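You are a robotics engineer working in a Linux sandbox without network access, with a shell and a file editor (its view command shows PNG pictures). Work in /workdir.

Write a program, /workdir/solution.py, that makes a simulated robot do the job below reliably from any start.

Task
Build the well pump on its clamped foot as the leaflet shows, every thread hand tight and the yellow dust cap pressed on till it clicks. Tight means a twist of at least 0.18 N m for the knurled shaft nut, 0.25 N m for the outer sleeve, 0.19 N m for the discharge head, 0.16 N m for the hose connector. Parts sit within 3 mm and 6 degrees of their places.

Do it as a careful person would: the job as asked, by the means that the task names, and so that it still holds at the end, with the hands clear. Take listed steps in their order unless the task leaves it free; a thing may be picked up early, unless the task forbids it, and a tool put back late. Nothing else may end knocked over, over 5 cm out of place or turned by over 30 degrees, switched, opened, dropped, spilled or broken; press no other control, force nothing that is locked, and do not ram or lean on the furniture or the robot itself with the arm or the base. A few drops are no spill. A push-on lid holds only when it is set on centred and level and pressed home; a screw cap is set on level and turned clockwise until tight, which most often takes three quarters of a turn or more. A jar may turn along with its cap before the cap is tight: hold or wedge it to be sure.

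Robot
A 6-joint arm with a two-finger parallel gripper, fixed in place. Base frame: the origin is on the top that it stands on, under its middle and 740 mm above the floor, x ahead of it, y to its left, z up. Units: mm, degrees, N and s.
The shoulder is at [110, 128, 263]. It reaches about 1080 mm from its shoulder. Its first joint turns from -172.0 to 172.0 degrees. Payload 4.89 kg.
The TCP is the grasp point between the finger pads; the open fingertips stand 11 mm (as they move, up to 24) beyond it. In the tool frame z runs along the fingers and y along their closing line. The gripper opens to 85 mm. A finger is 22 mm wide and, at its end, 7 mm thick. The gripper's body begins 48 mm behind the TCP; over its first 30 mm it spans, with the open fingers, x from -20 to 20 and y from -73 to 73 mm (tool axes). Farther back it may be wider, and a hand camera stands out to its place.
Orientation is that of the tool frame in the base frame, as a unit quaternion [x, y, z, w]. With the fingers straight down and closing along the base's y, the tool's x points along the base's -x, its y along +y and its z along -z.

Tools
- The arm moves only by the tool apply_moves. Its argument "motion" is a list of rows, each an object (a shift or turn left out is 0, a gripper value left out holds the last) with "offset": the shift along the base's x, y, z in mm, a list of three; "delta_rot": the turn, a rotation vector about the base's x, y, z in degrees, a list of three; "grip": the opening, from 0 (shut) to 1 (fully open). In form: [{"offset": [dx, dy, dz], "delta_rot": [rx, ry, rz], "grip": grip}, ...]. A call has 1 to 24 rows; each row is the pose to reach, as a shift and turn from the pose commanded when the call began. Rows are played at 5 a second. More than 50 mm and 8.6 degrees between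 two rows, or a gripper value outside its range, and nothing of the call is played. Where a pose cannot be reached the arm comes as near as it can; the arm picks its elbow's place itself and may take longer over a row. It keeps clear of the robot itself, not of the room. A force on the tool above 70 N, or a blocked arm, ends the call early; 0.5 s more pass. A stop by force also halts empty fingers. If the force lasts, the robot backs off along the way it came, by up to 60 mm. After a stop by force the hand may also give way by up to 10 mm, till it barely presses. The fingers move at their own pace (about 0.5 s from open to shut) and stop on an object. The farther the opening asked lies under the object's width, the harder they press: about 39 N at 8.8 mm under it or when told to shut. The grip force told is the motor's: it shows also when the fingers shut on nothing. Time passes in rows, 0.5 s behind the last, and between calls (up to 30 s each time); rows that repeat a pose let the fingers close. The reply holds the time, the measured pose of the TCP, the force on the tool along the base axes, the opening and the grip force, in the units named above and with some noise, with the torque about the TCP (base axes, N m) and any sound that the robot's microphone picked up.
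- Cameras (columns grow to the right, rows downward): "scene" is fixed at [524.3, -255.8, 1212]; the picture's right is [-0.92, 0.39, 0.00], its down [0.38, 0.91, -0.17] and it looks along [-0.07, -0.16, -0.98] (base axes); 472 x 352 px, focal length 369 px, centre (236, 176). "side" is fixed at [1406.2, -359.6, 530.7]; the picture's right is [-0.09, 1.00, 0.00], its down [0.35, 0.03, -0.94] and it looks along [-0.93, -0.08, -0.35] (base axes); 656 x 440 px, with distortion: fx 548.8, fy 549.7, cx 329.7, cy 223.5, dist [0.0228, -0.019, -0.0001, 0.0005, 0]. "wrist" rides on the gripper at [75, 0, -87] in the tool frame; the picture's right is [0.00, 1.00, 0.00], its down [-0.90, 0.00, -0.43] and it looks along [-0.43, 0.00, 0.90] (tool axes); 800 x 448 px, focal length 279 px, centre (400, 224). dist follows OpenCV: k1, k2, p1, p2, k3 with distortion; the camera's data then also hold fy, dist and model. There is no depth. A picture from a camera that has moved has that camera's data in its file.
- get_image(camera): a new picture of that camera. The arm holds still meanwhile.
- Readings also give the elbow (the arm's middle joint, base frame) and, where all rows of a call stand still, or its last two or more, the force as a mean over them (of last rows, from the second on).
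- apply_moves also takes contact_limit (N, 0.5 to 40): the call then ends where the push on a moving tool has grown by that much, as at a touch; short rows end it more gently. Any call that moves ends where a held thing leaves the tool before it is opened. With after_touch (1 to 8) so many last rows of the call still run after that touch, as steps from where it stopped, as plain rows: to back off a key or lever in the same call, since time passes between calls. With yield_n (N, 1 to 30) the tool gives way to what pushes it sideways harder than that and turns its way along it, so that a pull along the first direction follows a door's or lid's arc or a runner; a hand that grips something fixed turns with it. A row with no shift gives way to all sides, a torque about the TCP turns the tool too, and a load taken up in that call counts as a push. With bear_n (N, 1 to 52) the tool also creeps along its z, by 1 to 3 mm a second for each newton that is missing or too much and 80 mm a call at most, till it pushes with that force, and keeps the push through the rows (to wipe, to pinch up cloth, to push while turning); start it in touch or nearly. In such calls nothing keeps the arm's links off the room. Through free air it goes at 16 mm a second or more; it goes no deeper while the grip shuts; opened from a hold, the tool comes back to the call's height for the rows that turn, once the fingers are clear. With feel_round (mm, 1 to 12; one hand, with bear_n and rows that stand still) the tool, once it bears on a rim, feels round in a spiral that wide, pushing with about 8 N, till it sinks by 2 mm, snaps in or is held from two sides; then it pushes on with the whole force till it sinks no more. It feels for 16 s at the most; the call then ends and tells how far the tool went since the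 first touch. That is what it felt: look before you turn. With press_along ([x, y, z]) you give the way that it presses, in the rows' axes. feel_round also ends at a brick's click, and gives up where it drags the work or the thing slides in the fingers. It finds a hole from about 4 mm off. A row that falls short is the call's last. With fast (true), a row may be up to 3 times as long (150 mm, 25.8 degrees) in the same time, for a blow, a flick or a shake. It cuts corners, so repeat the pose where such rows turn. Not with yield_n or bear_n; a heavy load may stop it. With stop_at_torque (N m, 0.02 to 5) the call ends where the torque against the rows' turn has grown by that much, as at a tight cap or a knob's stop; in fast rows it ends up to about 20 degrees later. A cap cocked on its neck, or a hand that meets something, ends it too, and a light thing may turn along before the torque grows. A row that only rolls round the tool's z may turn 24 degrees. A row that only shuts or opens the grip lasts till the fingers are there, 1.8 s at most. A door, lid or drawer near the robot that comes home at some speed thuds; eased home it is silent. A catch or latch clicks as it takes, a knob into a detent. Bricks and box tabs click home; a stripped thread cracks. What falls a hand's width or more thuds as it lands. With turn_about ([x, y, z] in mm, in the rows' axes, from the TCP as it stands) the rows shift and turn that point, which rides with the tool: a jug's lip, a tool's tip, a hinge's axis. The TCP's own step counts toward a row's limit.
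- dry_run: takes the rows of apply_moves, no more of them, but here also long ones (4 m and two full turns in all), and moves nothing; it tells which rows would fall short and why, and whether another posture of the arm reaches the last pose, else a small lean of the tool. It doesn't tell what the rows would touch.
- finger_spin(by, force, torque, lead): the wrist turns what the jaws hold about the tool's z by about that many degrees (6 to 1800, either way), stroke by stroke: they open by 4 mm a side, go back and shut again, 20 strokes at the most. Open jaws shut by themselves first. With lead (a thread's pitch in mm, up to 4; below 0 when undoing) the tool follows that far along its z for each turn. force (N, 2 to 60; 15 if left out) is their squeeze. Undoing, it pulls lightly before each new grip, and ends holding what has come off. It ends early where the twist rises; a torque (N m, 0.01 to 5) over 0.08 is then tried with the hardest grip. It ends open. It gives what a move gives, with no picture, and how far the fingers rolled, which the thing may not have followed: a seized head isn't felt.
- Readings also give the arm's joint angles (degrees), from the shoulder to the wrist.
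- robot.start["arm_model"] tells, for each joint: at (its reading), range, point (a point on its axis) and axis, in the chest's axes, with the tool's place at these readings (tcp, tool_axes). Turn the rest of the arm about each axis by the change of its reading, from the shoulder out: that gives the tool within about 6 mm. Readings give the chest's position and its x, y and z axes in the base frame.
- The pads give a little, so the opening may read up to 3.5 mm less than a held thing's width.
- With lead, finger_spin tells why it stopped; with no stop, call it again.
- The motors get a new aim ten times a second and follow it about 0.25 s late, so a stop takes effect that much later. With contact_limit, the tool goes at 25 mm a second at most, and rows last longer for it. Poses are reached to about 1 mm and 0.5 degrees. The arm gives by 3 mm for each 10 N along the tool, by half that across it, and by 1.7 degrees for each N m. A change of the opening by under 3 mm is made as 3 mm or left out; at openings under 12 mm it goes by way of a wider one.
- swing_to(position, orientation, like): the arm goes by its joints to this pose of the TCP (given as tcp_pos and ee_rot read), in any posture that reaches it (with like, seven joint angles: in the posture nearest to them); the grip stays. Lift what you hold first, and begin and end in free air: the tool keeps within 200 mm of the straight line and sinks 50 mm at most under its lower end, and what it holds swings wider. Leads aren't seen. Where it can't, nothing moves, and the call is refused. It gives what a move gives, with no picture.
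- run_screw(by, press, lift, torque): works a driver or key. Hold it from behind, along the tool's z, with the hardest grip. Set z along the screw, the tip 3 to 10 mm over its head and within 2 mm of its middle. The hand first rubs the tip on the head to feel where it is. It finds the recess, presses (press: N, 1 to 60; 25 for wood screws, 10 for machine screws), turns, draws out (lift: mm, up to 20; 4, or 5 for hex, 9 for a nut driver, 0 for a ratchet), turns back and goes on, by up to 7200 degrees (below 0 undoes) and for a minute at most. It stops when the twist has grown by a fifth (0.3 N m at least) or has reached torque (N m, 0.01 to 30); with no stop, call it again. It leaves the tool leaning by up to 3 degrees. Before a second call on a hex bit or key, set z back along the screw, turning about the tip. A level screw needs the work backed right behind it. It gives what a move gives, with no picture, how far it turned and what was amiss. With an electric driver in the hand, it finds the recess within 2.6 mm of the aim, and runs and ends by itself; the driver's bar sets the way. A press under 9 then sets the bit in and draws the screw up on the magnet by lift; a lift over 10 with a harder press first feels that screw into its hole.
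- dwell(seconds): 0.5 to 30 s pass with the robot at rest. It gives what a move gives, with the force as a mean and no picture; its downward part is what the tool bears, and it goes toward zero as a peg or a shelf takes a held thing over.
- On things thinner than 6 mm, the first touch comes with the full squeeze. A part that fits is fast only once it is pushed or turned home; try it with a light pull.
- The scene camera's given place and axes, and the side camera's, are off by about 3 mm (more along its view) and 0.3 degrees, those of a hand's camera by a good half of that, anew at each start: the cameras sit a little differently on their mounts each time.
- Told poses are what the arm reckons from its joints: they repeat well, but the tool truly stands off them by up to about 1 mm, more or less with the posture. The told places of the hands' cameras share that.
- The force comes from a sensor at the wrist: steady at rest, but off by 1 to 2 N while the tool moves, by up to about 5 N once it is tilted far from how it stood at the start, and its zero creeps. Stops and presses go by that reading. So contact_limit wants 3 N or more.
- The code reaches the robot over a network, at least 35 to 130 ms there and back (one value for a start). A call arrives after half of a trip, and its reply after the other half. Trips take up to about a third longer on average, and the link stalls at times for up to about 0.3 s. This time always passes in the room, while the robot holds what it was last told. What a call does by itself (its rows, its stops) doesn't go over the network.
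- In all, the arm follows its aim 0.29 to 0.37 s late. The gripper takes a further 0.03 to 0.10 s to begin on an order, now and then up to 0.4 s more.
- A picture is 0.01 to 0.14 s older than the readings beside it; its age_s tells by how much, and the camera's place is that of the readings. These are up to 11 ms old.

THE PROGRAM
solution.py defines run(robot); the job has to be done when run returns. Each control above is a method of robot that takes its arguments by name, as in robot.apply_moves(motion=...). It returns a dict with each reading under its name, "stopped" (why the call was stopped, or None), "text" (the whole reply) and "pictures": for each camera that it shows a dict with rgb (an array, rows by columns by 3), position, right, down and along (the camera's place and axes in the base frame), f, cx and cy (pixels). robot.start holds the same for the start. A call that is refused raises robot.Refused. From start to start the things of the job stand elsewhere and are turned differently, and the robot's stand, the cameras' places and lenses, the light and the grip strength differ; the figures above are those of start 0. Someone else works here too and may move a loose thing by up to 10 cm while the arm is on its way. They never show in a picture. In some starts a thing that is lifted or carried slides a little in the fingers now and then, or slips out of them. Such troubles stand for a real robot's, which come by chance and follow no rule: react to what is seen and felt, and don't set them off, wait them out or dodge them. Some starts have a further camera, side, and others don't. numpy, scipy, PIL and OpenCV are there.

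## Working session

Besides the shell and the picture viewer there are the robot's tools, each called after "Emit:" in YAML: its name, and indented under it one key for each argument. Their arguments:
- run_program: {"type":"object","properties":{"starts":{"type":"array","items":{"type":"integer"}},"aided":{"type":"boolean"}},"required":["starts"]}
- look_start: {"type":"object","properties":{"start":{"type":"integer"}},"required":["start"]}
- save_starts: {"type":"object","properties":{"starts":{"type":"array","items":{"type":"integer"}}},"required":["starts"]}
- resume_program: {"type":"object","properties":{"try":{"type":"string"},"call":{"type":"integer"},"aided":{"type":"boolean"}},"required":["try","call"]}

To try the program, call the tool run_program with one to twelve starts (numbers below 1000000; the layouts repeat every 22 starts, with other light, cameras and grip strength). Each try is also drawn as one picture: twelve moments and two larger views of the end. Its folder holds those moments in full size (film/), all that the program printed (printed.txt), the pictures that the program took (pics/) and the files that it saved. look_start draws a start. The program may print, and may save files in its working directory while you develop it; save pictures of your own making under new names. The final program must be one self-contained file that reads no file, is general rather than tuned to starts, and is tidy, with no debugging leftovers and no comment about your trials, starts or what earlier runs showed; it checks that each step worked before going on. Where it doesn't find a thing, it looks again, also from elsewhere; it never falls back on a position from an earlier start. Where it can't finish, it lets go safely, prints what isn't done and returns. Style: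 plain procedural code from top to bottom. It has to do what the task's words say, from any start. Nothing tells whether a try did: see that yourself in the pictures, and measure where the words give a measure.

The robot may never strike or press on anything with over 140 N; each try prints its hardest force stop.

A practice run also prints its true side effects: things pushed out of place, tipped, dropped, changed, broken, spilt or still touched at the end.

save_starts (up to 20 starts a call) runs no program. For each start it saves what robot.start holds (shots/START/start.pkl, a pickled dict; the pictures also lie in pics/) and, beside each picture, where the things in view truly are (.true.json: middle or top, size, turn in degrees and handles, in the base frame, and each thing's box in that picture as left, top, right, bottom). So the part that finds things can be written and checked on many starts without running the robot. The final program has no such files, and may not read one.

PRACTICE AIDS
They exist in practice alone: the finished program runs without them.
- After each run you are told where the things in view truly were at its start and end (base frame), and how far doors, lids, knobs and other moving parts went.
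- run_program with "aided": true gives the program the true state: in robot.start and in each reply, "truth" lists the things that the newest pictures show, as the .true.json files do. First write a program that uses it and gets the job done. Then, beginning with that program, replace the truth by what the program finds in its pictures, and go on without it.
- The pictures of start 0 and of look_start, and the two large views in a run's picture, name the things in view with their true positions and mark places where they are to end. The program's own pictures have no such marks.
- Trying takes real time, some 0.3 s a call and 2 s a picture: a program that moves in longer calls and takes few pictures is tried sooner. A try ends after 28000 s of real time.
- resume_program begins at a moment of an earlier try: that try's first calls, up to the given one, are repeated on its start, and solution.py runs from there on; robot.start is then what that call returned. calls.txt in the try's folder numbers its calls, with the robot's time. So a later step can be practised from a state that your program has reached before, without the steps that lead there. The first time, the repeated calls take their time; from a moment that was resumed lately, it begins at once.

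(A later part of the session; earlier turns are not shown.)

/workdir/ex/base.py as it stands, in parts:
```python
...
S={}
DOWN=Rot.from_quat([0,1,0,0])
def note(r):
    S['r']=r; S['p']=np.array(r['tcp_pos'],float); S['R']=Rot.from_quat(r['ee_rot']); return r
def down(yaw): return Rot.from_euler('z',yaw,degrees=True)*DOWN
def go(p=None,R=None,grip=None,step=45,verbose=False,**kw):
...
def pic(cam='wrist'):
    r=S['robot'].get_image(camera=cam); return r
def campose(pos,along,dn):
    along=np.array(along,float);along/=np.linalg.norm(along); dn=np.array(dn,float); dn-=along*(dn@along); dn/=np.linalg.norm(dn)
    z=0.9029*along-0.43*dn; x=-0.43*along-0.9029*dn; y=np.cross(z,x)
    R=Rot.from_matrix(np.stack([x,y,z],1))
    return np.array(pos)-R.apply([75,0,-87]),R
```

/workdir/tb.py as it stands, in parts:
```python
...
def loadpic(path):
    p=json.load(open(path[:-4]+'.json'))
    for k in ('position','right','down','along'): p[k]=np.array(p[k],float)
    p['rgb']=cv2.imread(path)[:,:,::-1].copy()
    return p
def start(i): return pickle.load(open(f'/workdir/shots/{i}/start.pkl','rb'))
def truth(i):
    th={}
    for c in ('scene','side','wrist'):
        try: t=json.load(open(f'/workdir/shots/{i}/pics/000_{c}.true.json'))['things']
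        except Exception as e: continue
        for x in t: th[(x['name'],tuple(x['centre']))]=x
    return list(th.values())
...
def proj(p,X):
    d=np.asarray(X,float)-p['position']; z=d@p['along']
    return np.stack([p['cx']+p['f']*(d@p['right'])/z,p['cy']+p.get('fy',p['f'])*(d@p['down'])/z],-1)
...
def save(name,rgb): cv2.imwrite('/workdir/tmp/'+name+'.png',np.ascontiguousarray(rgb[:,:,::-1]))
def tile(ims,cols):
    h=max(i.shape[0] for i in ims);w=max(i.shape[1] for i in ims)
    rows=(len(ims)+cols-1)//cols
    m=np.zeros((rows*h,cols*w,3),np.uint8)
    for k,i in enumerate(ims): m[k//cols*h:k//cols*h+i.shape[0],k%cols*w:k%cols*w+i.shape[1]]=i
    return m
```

View /workdir/tmp/a.png

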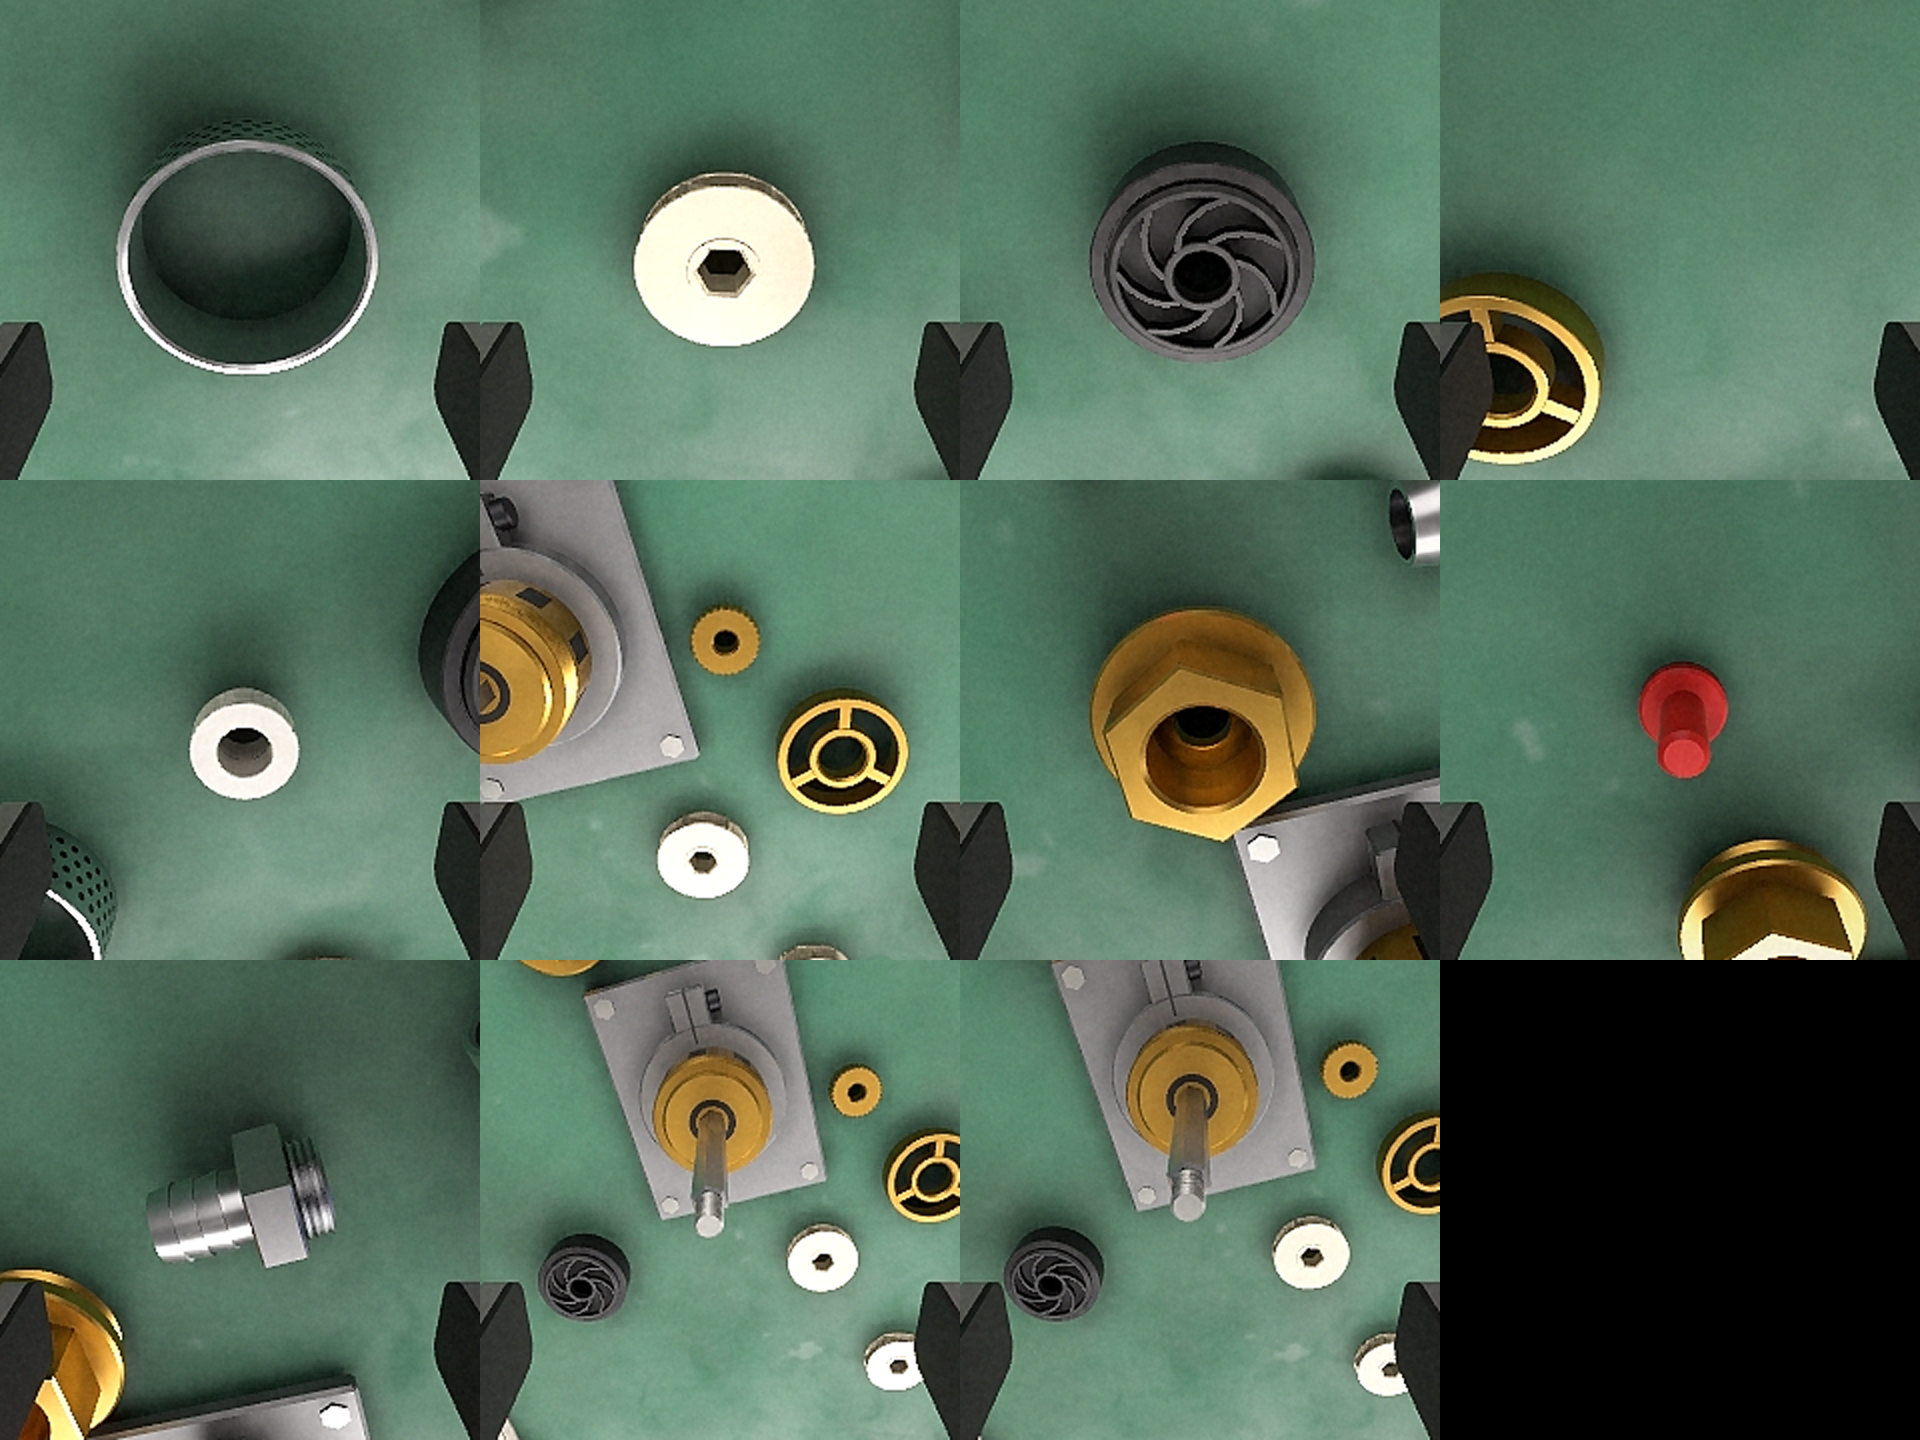

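View /workdir/tmp/b.png

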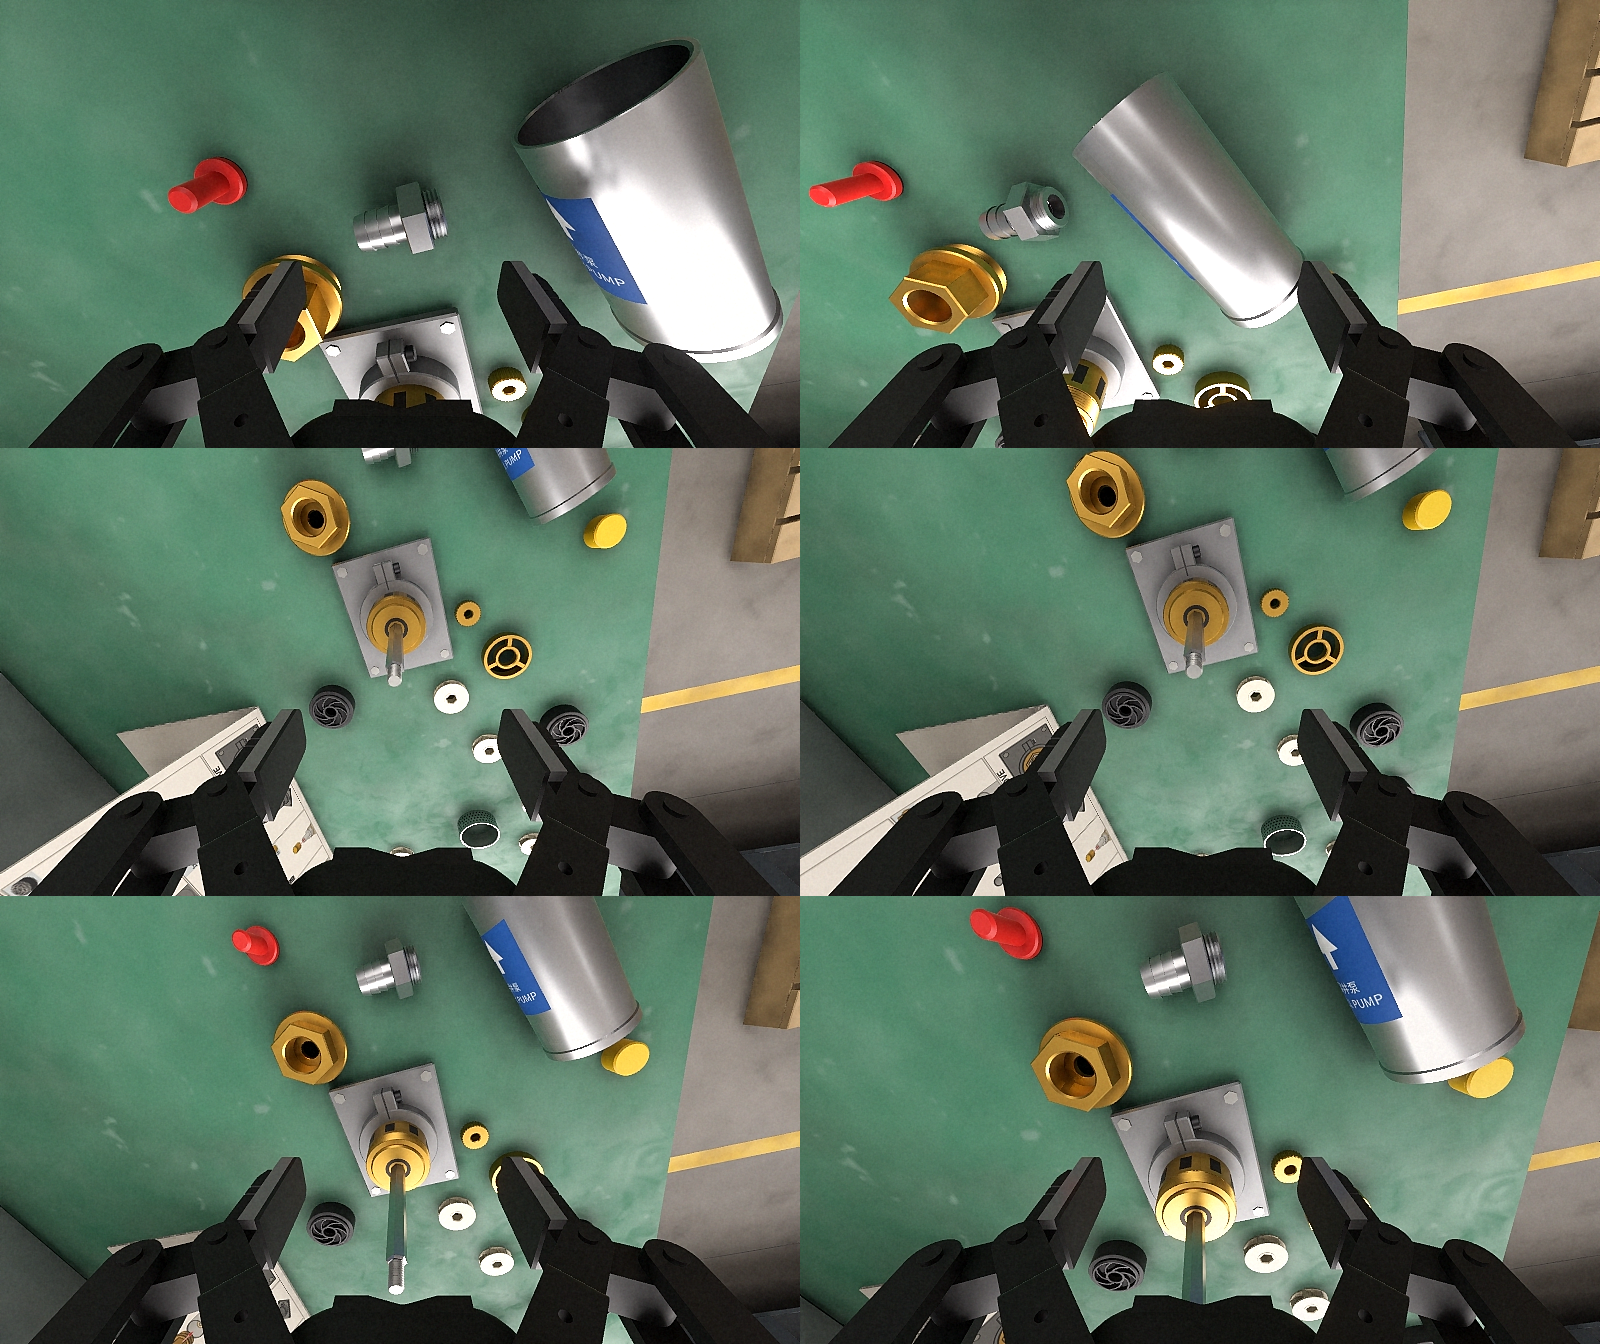

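```bash
cd /workdir; python3 - <<'E'
from tb import *
import collections
d=collections.defaultdict(list)
for i in range(40):
    for t in truth(i):
        c=np.array(t['centre'][:2])-[60,0]
        d[t['name']].append((np.linalg.norm(c),np.degrees(np.arctan2(c[1],c[0]))))
for k,v in d.items():
    v=np.array(v);print(k,np.percentile(v[:,0],[0,5,50,90,95,100]).round(),np.percentile(v[:,1],[0,5,50,95,100]).round())
m=[]
for i in range(22):
    T=truth(i);g=[]
    for a in range(len(T)):
        for b in range(a):
            if 'sleeve' in T[a]['name']+T[b]['name']: continue
            g.append(np.linalg.norm(np.subtract(T[a]['centre'],T[b]['centre'])[:2])-T[a]['size'][0]/2-T[b]['size'][0]/2)
    m.append(round(min(g)))
print(m)
E
cat ex/base.py > solution.py; cat >> solution.py <<'E'
def run(robot):
    S['robot']=robot; note(robot.start)
    T={}
    for t in robot.start['truth']: T.setdefault(t['name'],t)
    go([330,-500,330])
    def view(c,az,el,dist,up=False):
        a=np.radians(az);e=np.radians(el)
        al=np.array([np.cos(a)*np.cos(e),np.sin(a)*np.cos(e),-np.sin(e)])
        return campose(np.array(c)-al*dist,al,np.array([np.cos(a)*np.sin(e),np.sin(a)*np.sin(e),np.cos(e)])*(-1 if up else 1))
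    c=np.array([295,-433,0])
    for yaw in (-150,-105,-60,-15,30,75):
        R=down(yaw)
        go([c[0],c[1],185]+R.apply([-20,0,0]),R); pic()
        go([c[0],c[1],185]+R.apply([-75,0,0]),R); pic()
    go([c[0],c[1],260],down(-60))
    # side views, camera below the tool
    for z,el,dist in ((130,10,150),(80,15,160)):
        p,R=view([c[0],c[1],z],-60,el,dist)
        print(p)
    for az in (-20,):
      for z,el,dist in ((130,5,150),(60,15,160)):
        p,R=view([c[0],c[1],z],az,el,dist)
        print(p)
    go([330,-500,330])
    for az in (-110,-130):
      p,R=view([c[0],c[1],120],az,10,150)
      go([p[0],p[1],300],R); go(p); pic(); pic('side'); pic('scene')
      go([p[0],p[1],300],R)
E
```

```text
strainer ring [298. 334. 555. 771. 776. 818.] [-78. -77. -45. -14.   7.]
stage impeller [297. 412. 692. 890. 920. 966.] [-99. -79. -46.  -1.  13.]
diffuser bowl [ 177.  404.  658.  859.  919. 1003.] [-82. -80. -44.   2.  11.]
bearing spider [449. 502. 742. 874. 984. 999.] [-93. -82. -45.  -8.  -4.]
shaft bush [506. 514. 713. 872. 964. 985.] [-85. -83. -47.  -3.  -2.]
valve poppet [253. 256. 349. 476. 501. 554.] [-79. -69. -36.  -3.  -1.]
knurled shaft nut [293. 310. 400. 522. 542. 577.] [-84. -81. -48.  -4.   5.]
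outer sleeve [177. 235. 359. 490. 509. 520.] [-110.  -84.  -46.   31.   38.]
discharge head [151. 181. 327. 448. 460. 497.] [-99. -88. -50.   2.   9.]
hose connector [291. 326. 398. 558. 625. 663.] [-96. -73. -36.  -6.  -5.]
[54, 31, 39, 32, 48, 38, 35, 36, 31, 33, 24, 30, 31, 33, 36, 28, 58, 33, 35, 36, 30, 35]
```

Emit:
run_program:
  starts: [3]
  aided: true

```text
start 3: the program ran to its end; ended at 38 s after 39 calls; force stops 0; side effects: none; picture: runs/006_start3/film.png
truly, at the start (base frame, mm): strainer ring middle [556.0, -651.0, 11.0], turned 57.0 degrees; stage impeller middle [479.0, -524.0, 5.0], turned 86.0 degrees; diffuser bowl middle [534.0, -447.0, 10.0], turned -149.0 degrees; stage impeller middle [658.0, -642.0, 5.0], turned 24.0 degrees; diffuser bowl middle [279.0, -564.0, 10.0], turned 179.0 degrees; stage impeller middle [393.0, -484.0, 5.0], turned 24.0 degrees; diffuser bowl middle [632.0, -518.0, 10.0], turned -176.0 degrees; stage impeller middle [495.0, -774.0, 5.0], turned -70.0 degrees; diffuser bowl middle [656.0, -800.0, 10.0], turned -162.0 degrees; bearing spider middle [440.0, -361.0, 6.0], turned -71.0 degrees; shaft bush middle [585.0, -569.0, 9.0], turned -117.0 degrees; valve poppet middle [127.0, -344.0, 17.0], turned -20.0 degrees; knurled shaft nut middle [352.0, -394.0, 5.0], turned 55.0 degrees; outer sleeve middle [304.0, -254.0, 30.0], turned 158.0 degrees; discharge head middle [187.0, -392.0, 18.0], turned -48.0 degrees; hose connector middle [216.0, -314.0, 16.0], turned -44.0 degrees
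truly, at the end (base frame, mm): strainer ring middle [556.0, -651.0, 11.0], turned 57.0 degrees; stage impeller middle [479.0, -524.0, 5.0], turned 86.0 degrees; diffuser bowl middle [534.0, -447.0, 10.0], turned -149.0 degrees; stage impeller middle [658.0, -642.0, 5.0], turned 24.0 degrees; diffuser bowl middle [279.0, -564.0, 10.0], turned 179.0 degrees; stage impeller middle [393.0, -484.0, 5.0], turned 24.0 degrees; diffuser bowl middle [632.0, -518.0, 10.0], turned -176.0 degrees; stage impeller middle [495.0, -774.0, 5.0], turned -70.0 degrees; diffuser bowl middle [656.0, -800.0, 10.0], turned -162.0 degrees; bearing spider middle [440.0, -361.0, 6.0], turned -71.0 degrees; shaft bush middle [585.0, -569.0, 9.0], turned -117.0 degrees; valve poppet middle [127.0, -344.0, 17.0], turned -20.0 degrees; knurled shaft nut middle [352.0, -394.0, 5.0], turned 55.0 degrees; outer sleeve middle [304.0, -254.0, 30.0], turned 158.0 degrees; discharge head middle [187.0, -392.0, 18.0], turned -48.0 degrees; hose connector middle [216.0, -314.0, 16.0], turned -44.0 degrees
[ 278.33 -404.12  166.65]
[ 275.16 -398.63  122.01]
[ 260.78 -420.55  163.61]
[ 257.71 -419.43  102.01]
```

```bash
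cd /workdir; python3 - <<'E'
from tb import *
fs=sorted(glob.glob('runs/006_start3/pics/*.png'))[3:]
print([f[-13:] for f in fs])
w=[loadpic(f) for f in fs if 'wrist' in f]
s=[loadpic(f) for f in fs if 'wrist' not in f]
g=lambda i:np.clip(i*1.4,0,255).astype(np.uint8)
up=lambda i,k:cv2.resize(i,None,fx=k,fy=k,interpolation=cv2.INTER_CUBIC)
save('a',tile([up(g(w[-1]['rgb'][0:448,280:520]),2.5),up(g(s[0]['rgb'][20:300,200:480]),3.5)],2))
E
```

```text
['004_wrist.png', '006_wrist.png', '008_wrist.png', '010_wrist.png', '013_wrist.png', '015_wrist.png', '017_wrist.png', '019_wrist.png', '022_wrist.png', '024_wrist.png', '026_wrist.png', '028_wrist.png', '035_wrist.png', '/036_side.png', '037_scene.png', '041_wrist.png', '/042_side.png', '043_scene.png']
```

View /workdir/tmp/a.png

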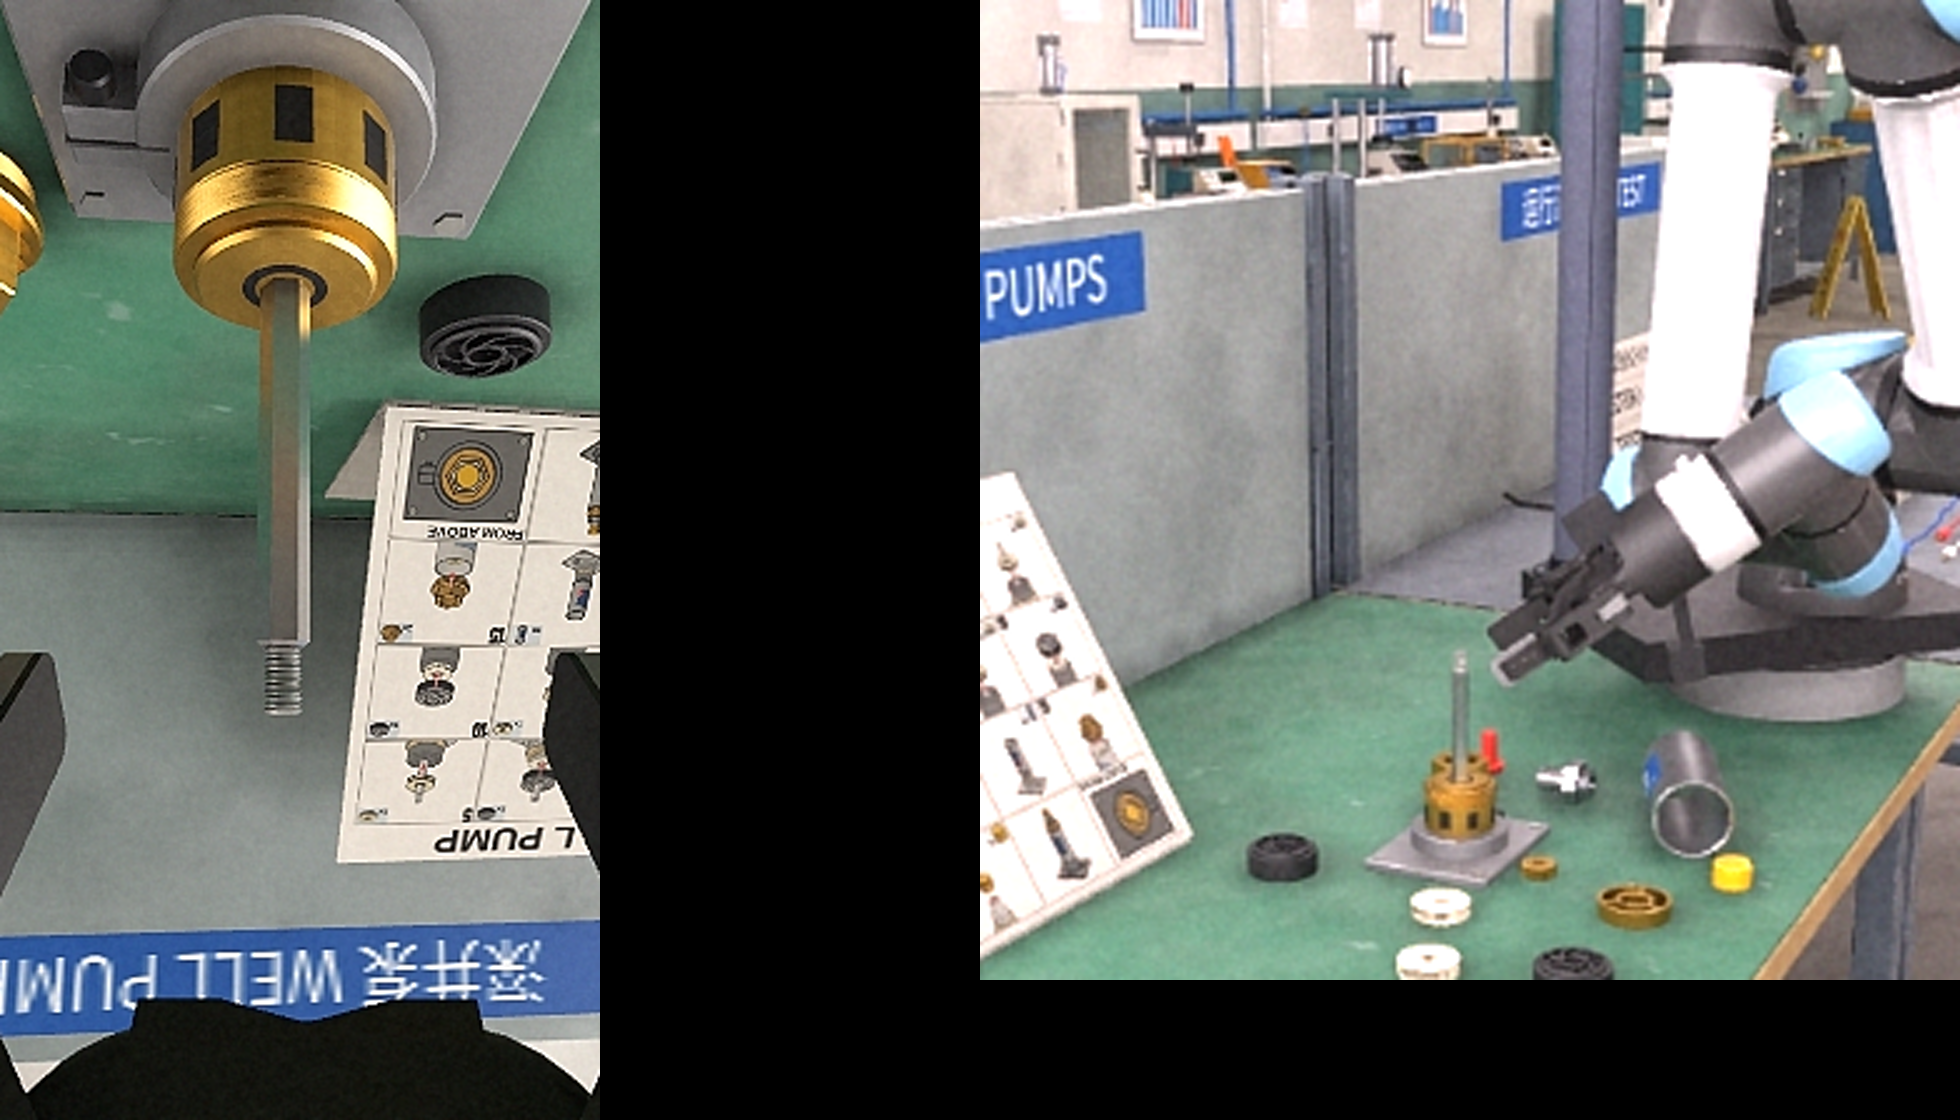

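```bash
cd /workdir; cat >> tb.py <<'E'
def ortho(p,c,z,half,res=0.2):
    n=int(round(half/res)); g=np.arange(-n,n+1)*res
    X,Y=np.meshgrid(c[0]+g,c[1]-g)
    uv=proj(p,np.stack([X,Y,np.full_like(X,z)],-1)).astype(np.float32)
    return cv2.remap(p['rgb'],uv[...,0],uv[...,1],cv2.INTER_CUBIC)
def gain(i,k=1.4): return np.clip(i*float(k),0,255).astype(np.uint8)
def up(i,k): return cv2.resize(i,None,fx=k,fy=k,interpolation=cv2.INTER_CUBIC)
def pics(run,cam='wrist'):
    d=sorted(glob.glob(f'/workdir/runs/{run:03d}_*'))[0]
    return [loadpic(f) for f in sorted(glob.glob(d+f'/pics/*{cam}.png'))]
E
python3 - <<'E'
from tb import *
w=pics(6)[1:13]
save('a',tile([gain(ortho(p,[295,-433],64,40,0.25)) for p in w],6))
for p in w[:3]: print({k:v for k,v in p.items() if k!='rgb'})
E
```

```text
{'position': array([ 342. , -405.2,  270. ]), 'right': array([ 5.013e-01, -8.653e-01, -4.000e-04]), 'down': array([-0.7819, -0.4531,  0.4282]), 'along': array([-0.3707, -0.2144, -0.9037]), 'f': 279.1, 'cx': 400.0, 'cy': 224.0, 'age_s': 0.03}
{'position': array([ 295.4, -432.1,  271.1]), 'right': array([ 0.5033, -0.8642,  0.0026]), 'down': array([-0.7801, -0.4531,  0.4315]), 'along': array([-0.3717, -0.2191, -0.9022]), 'f': 279.1, 'cx': 400.0, 'cy': 224.0, 'age_s': 0.039}
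{'position': array([ 309.7, -378.9,  271.1]), 'right': array([ 0.9652, -0.2615, -0.004 ]), 'down': array([-0.2349, -0.8732,  0.4271]), 'along': array([-0.1151, -0.4114, -0.9041]), 'f': 279.1, 'cx': 400.0, 'cy': 224.0, 'age_s': 0.025}
```

View /workdir/tmp/a.png

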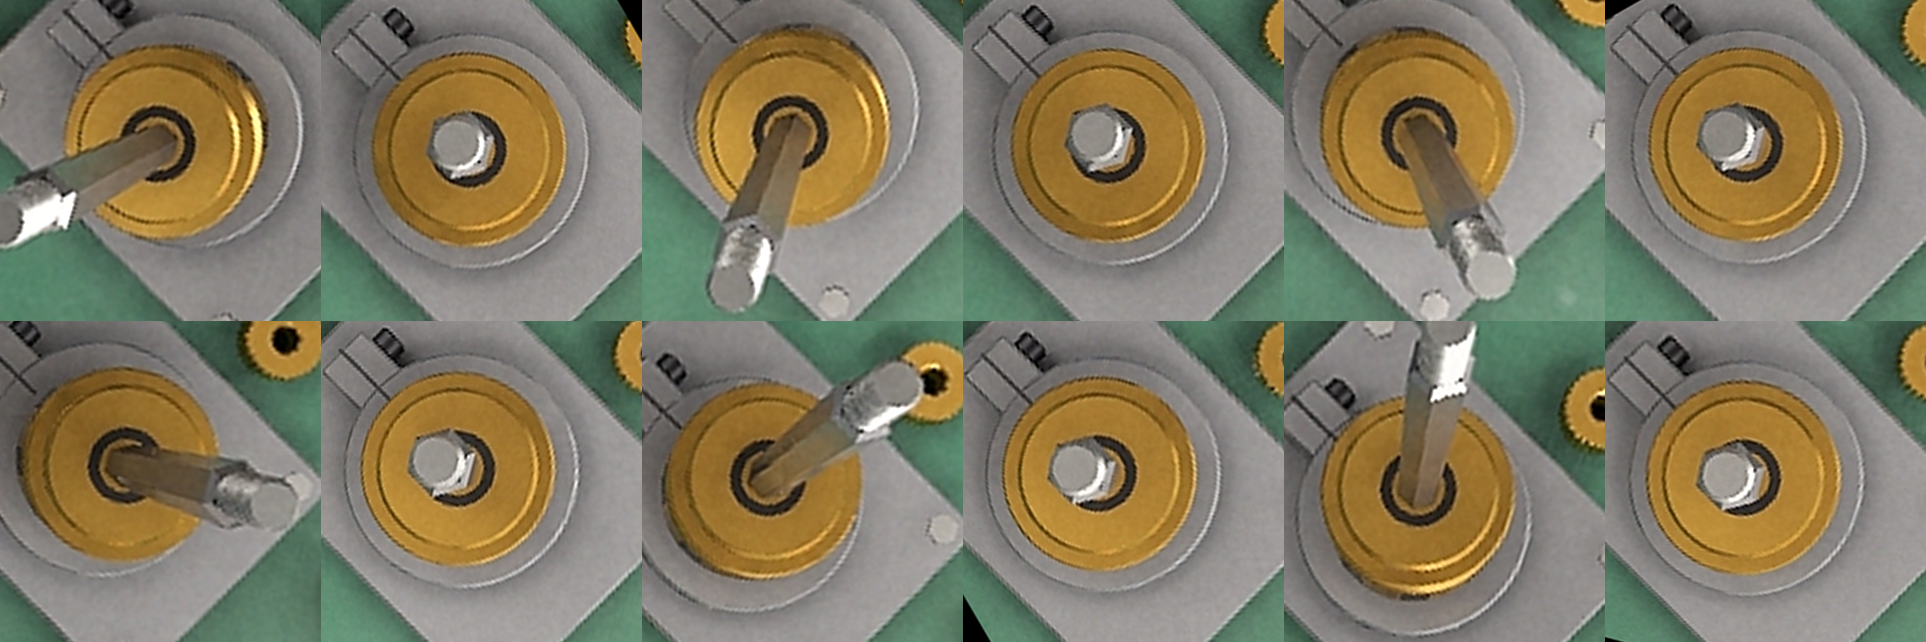

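```bash
cd /workdir; cat >> tb.py <<'E'
from scipy.optimize import least_squares
from scipy import ndimage as ndi
def corrected(p,k):
    M=np.stack([p['right'],p['down'],p['along']],1)
    q=dict(p); q['position']=p['position']+M@k[:3]
    M2=M@Rot.from_rotvec(np.radians(k[3:6])).as_matrix()
    q['right'],q['down'],q['along']=M2.T
    return q
def onzs(p,uv,z):
    uv=np.asarray(uv,float)
    d=p['right']*((uv[...,:1]-p['cx'])/p['f'])+p['down']*((uv[...,1:]-p['cy'])/p.get('fy',p['f']))+p['along']
    return p['position']+d*((z-p['position'][2])/d[...,2:])
def redges(p,c,z,r,w,sign,n=72,minstep=15):
    a=np.arange(n)*2*np.pi/n; s=np.arange(-w,w+.01,.1)
    X=np.stack([c[0]+np.outer(np.cos(a),r+s),c[1]+np.outer(np.sin(a),r+s),np.full((n,len(s)),z)],-1)
    uv=proj(p,X).astype(np.float32)
    I=cv2.remap(p['rgb'].astype(np.float32),uv[...,0],uv[...,1],cv2.INTER_LINEAR)
    g=ndi.gaussian_filter1d(I,3,axis=1,order=1)*10
    g=np.linalg.norm(g,axis=2) if sign==0 else sign*g.mean(2)
    k=g[:,1:-1].argmax(1)+1; i=np.arange(n)
    ok=(g[i,k]>minstep)&(k>1)&(k<len(s)-2)
    return uv[i,k][ok]
def circfit(P,c0,r=None,fs=.15):
    f=lambda x:np.linalg.norm(P[:,:2]-x[:2],axis=1)-(x[2] if r is None else r)
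    x0=list(c0[:2])+([np.median(np.linalg.norm(P[:,:2]-c0[:2],axis=1))] if r is None else [])
    o=least_squares(f,x0,loss='cauchy',f_scale=fs)
    return o.x,f(o.x)
E
python3 - <<'E'
from tb import *
np.set_printoptions(precision=2,suppress=True)
w=pics(6)[1:13]
cs=[(158,143),(468,150),(791,133),(1107,145),(1418,133),(1745,142),(125,465),(457,468),(768,477),(1099,474),(1418,489),(1744,478)]
E=[]
for k,(p,c) in enumerate(zip(w,cs)):
    c=np.array([295+(c[0]-321*(k%6)-160)*.25,-433-(c[1]-321*(k//6)-160)*.25])
    for it in range(2):
        uv=redges(p,c,64,9.5,1.5,1); x,res=circfit(onzs(p,uv,64),c); c=x[:2]
    ok=abs(res)<.3; E.append(uv[ok]); print(x,ok.sum(),res[ok].std())
def f(x):
    o=[np.linalg.norm(onzs(corrected(p,x[:6]),e,x[8])[:,:2]-x[6:8],axis=1)-x[9] for p,e in zip(w,E)]
    return np.concatenate(o+[x[:3]/1.5*.5,x[3:6]/.2*.5])
o=least_squares(f,[0]*6+[292,-430,64,9.5]);print(o.x,o.fun.std())
for p,e in zip(w,E): print(circfit(onzs(corrected(p,o.x),e,o.x[8]),o.x[6:8])[0])
np.save('tmp/k3.npy',o.x)
E
```

```text
[ 294.24 -428.91    9.5 ] 57 0.1282017230414166
[ 291.61 -430.14    9.55] 58 0.12002490312421951
[ 292.03 -426.36    9.48] 57 0.1202928491500813
[ 291.04 -429.17    9.5 ] 52 0.1116829090876844
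[ 288.63 -426.57    9.46] 55 0.10136585353885023
[ 289.79 -428.87    9.52] 50 0.09702688323266624
[ 286.41 -429.05    9.49] 56 0.10811528022966511
[ 288.83 -429.77    9.52] 48 0.1030706085985247
[ 286.44 -432.13    9.52] 55 0.10493159880475855
[ 288.68 -431.      9.55] 48 0.1019874474145162
[ 288.48 -434.72    9.48] 57 0.10144152157410878
[ 289.14 -432.08    9.59] 54 0.09829919874289277
[  -0.35    1.32   -0.23   -0.14   -0.08    0.1   290.03 -430.47   54.24
    9.98] 0.16347116478323062
[ 290.06 -430.46    9.99]
[ 289.79 -430.46   10.03]
[ 290.14 -430.23    9.97]
[ 290.01 -430.48    9.97]
[ 290.09 -430.45    9.95]
[ 289.94 -430.38    9.98]
[ 290.2  -430.64    9.98]
[ 290.05 -430.53    9.96]
[ 290.21 -430.29   10.02]
[ 290.04 -430.46   10.  ]
[ 289.98 -430.65    9.97]
[ 289.79 -430.55   10.05]
```

```bash
cd /workdir; cat >> tb.py <<'E'
def drawcirc(img,p,c,z,r,k,off,col=(255,0,255),n=90):
    a=np.arange(n)*2*np.pi/n
    uv=proj(p,np.stack([c[0]+r*np.cos(a),c[1]+r*np.sin(a),np.full(n,z)],-1))
    uv=(uv-off+.5)*k-.5
    for q in uv: cv2.circle(img,(int(round(q[0])),int(round(q[1]))),1,col,-1)
def front(p,c,z0,z1,half,res=0.1,grid=5):
    d=np.array(c[:2])-p['position'][:2]; d/=np.linalg.norm(d); t=np.array([d[1],-d[0]])
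    g=np.arange(-half,half+1e-6,res); z=np.arange(z1,z0-1e-6,-res)
    G,Z=np.meshgrid(g,z)
    uv=proj(p,np.stack([c[0]+G*t[0],c[1]+G*t[1],Z],-1)).astype(np.float32)
    im=gain(cv2.remap(p['rgb'],uv[...,0],uv[...,1],cv2.INTER_CUBIC))
    for zz in np.arange(np.ceil(z0/grid)*grid,z1+.1,grid):
        y=int(round((z1-zz)/res)); im[y:y+1,::6]=(255,0,255); cv2.putText(im,'%d'%zz,(2,y-2),0,.45,(255,255,0))
    for xx in np.arange(-(half//grid)*grid,half+.1,grid):
        x=int(round((xx+half)/res)); im[::6,x:x+1]=(255,0,255)
    return im
def top(p,c,z,half,res=0.1,grid=5):
    im=gain(ortho(p,c,z,half,res))
    for xx in np.arange(-(half//grid)*grid,half+.1,grid):
        x=int(round((xx+half)/res)); im[::6,x:x+1]=(255,0,255); im[x:x+1,::6]=(255,0,255)
    return im
E
python3 - <<'E'
from tb import *
k=np.load('tmp/k3.npy');c=k[6:8]
w=[corrected(p,k) for p in pics(6)[1:]]
a=front(w[-1],c,115,165,15,.06)
b=front(w[-1],c,0,65,40,.08)
t=top(w[3],c,142,12,.05,1e9)
t2=top(w[7],c,142,12,.05,1e9)
save('a',np.hstack([tile([a,np.zeros((1000,1,3),np.uint8)],2)[:,:510],tile([b,np.zeros((1000,1,3),np.uint8)],2)[:,:1001],np.vstack([t,t2,np.zeros((1000-962,481,3),np.uint8)])]))
E
```

```text
(no output)
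```

View /workdir/tmp/a.png

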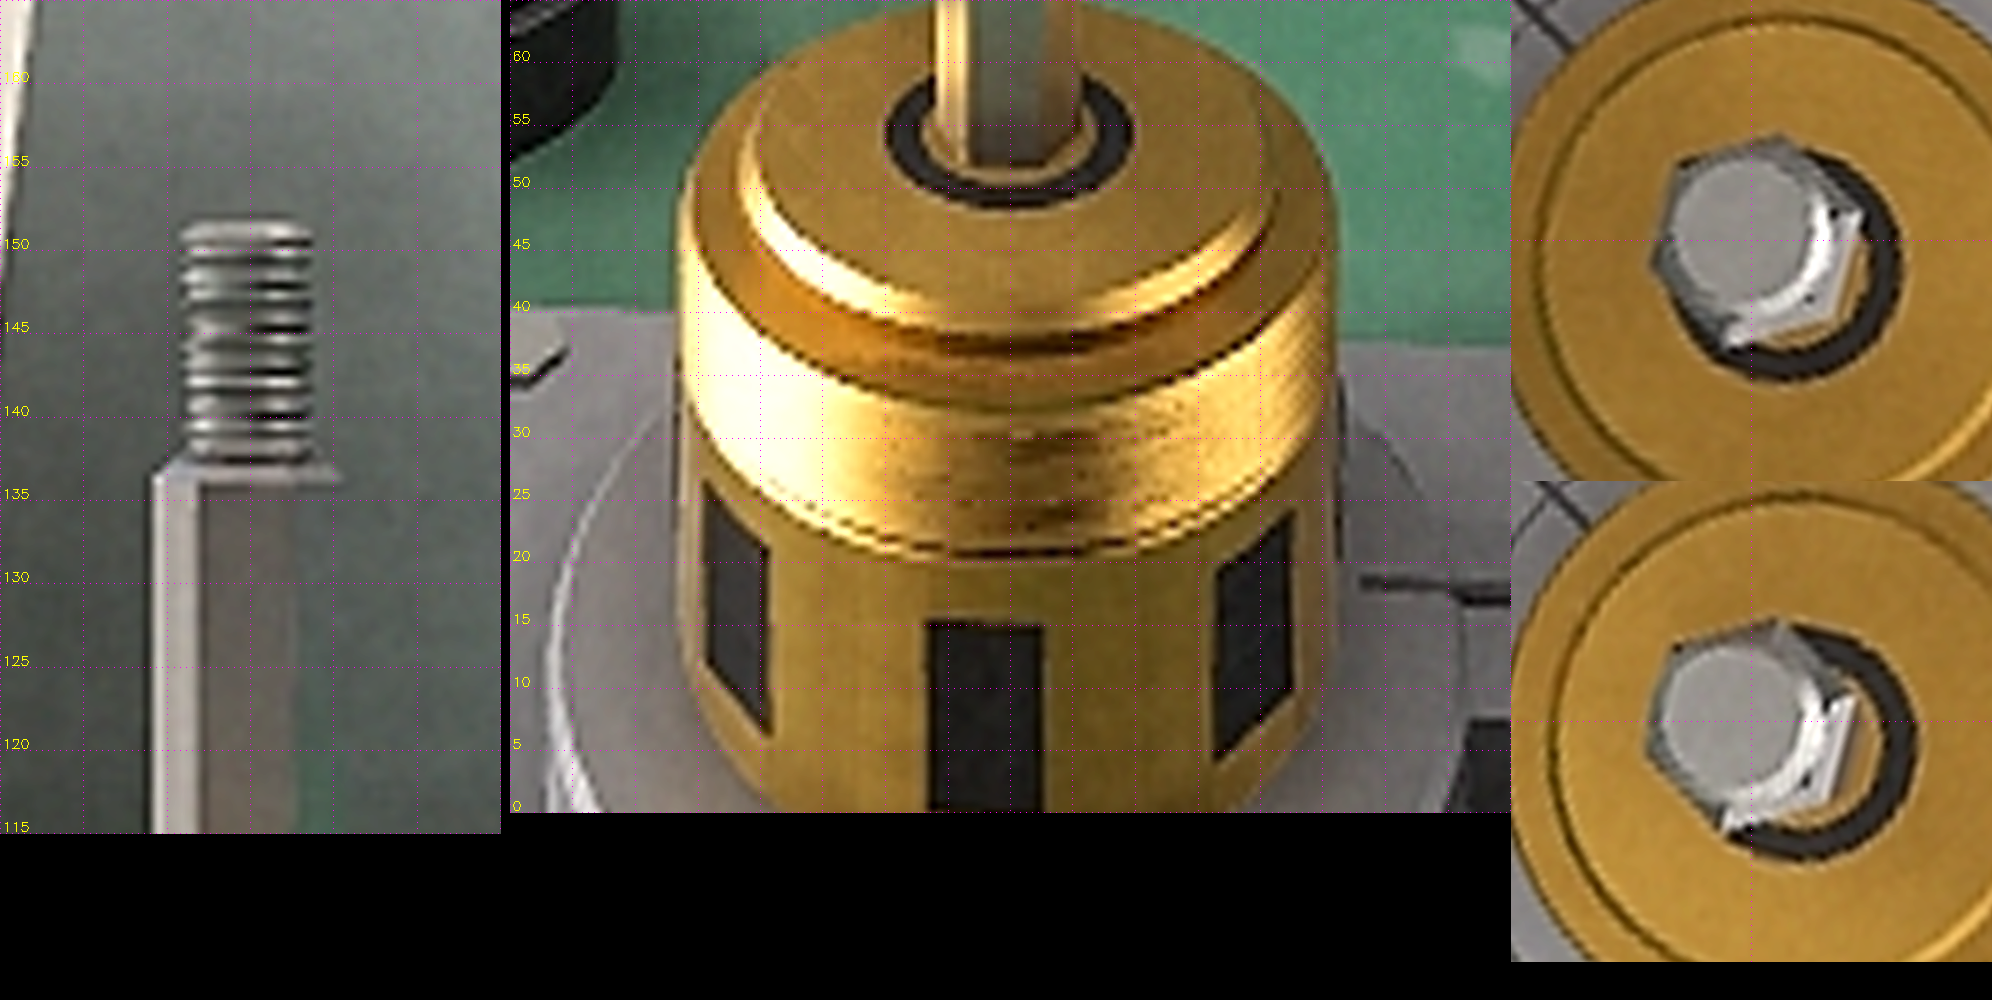

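```bash
cd /workdir; cat >> ex/base.py <<'E'
def lean(yaw,tilt): return Rot.from_euler('z',yaw,degrees=True)*Rot.from_euler('y',-tilt,degrees=True)*DOWN
def brief(tag=''):
    r=S['r']; print(tag,'t',r['t'],'p',r['tcp_pos'],'F',r['contact_force'],'T',r['ft_torque'],'gap',r['finger_gap'],r['finger_force'],'|',r['stopped'] or '')
def rel(d=(0,0,0),rot=(0,0,0),n=1,hold=0,grip=None,**kw):
    rows=[dict(offset=list(np.array(d,float)*min(k,n)/n),delta_rot=list(np.array(rot,float)*min(k,n)/n)) for k in range(1,n+1+hold)]
    if grip is not None:
        for r in rows: r['grip']=grip
    return note(S['robot'].apply_moves(motion=rows,**kw))
def extra():
    print('   ',[l for l in S['r']['text'].split('\n') if l.split(':')[0] not in ('t','tcp_pos','ee_rot','contact_force','ft_torque','finger_gap','finger_force','joint angles','elbow','chest position','chest axes',"joints allow a turn about the tool's z of")])
def err(p,R): return (S['p']-p).round(2),(S['R']*R.inv()).as_rotvec(degrees=True).round(2)
E
cat ex/base.py > solution.py; cat >> solution.py <<'E'
def run(robot):
    S['robot']=robot; note(robot.start)
    c=np.array([290.03,-430.47,0])
    p=np.array([400,-600,250.]);R=down(-60)
    go(p,R); print(err(p,R))
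    for i in range(3): go(p,R); print(err(p,R))
    for d in (.2,.2,.2,.2,-.2,-.2,-.2,-.2,.5,.5,-.5,-.5):
        q=S['p'];rel([d,0,0]);print(d,S['p']-q)
    for i in range(3): note(robot.dwell(seconds=1)); brief('dwell'); 
    extra()
    for g in (1,.6,.47,.3,0):
        go([400,-600,45],R,grip=g); rel(hold=3); brief('above')
        rel([0,0,-40],n=10,contact_limit=4); brief('touch'); extra()
        rel(hold=3); brief('after')
    go([400,-600,250],R,grip=1)
    for yaw in (0,90):
        go([700,-400,250],down(yaw-20)); pic('side')
    go([400,-500,250],R,grip=.75)
    for tilt in (-20,-28,-35):
        R=lean(-60,tilt)
        p=c+[0,0,175]-R.apply([0,0,15])
        go(p,R); go(p,R); pic()
        rel([0,0,-145],n=20,contact_limit=4); brief('tilt %d'%tilt); print(S['p']+R.apply([0,0,15])); pic(); pic('side')
        go(p,R)
E
```

```text
(no output)
```

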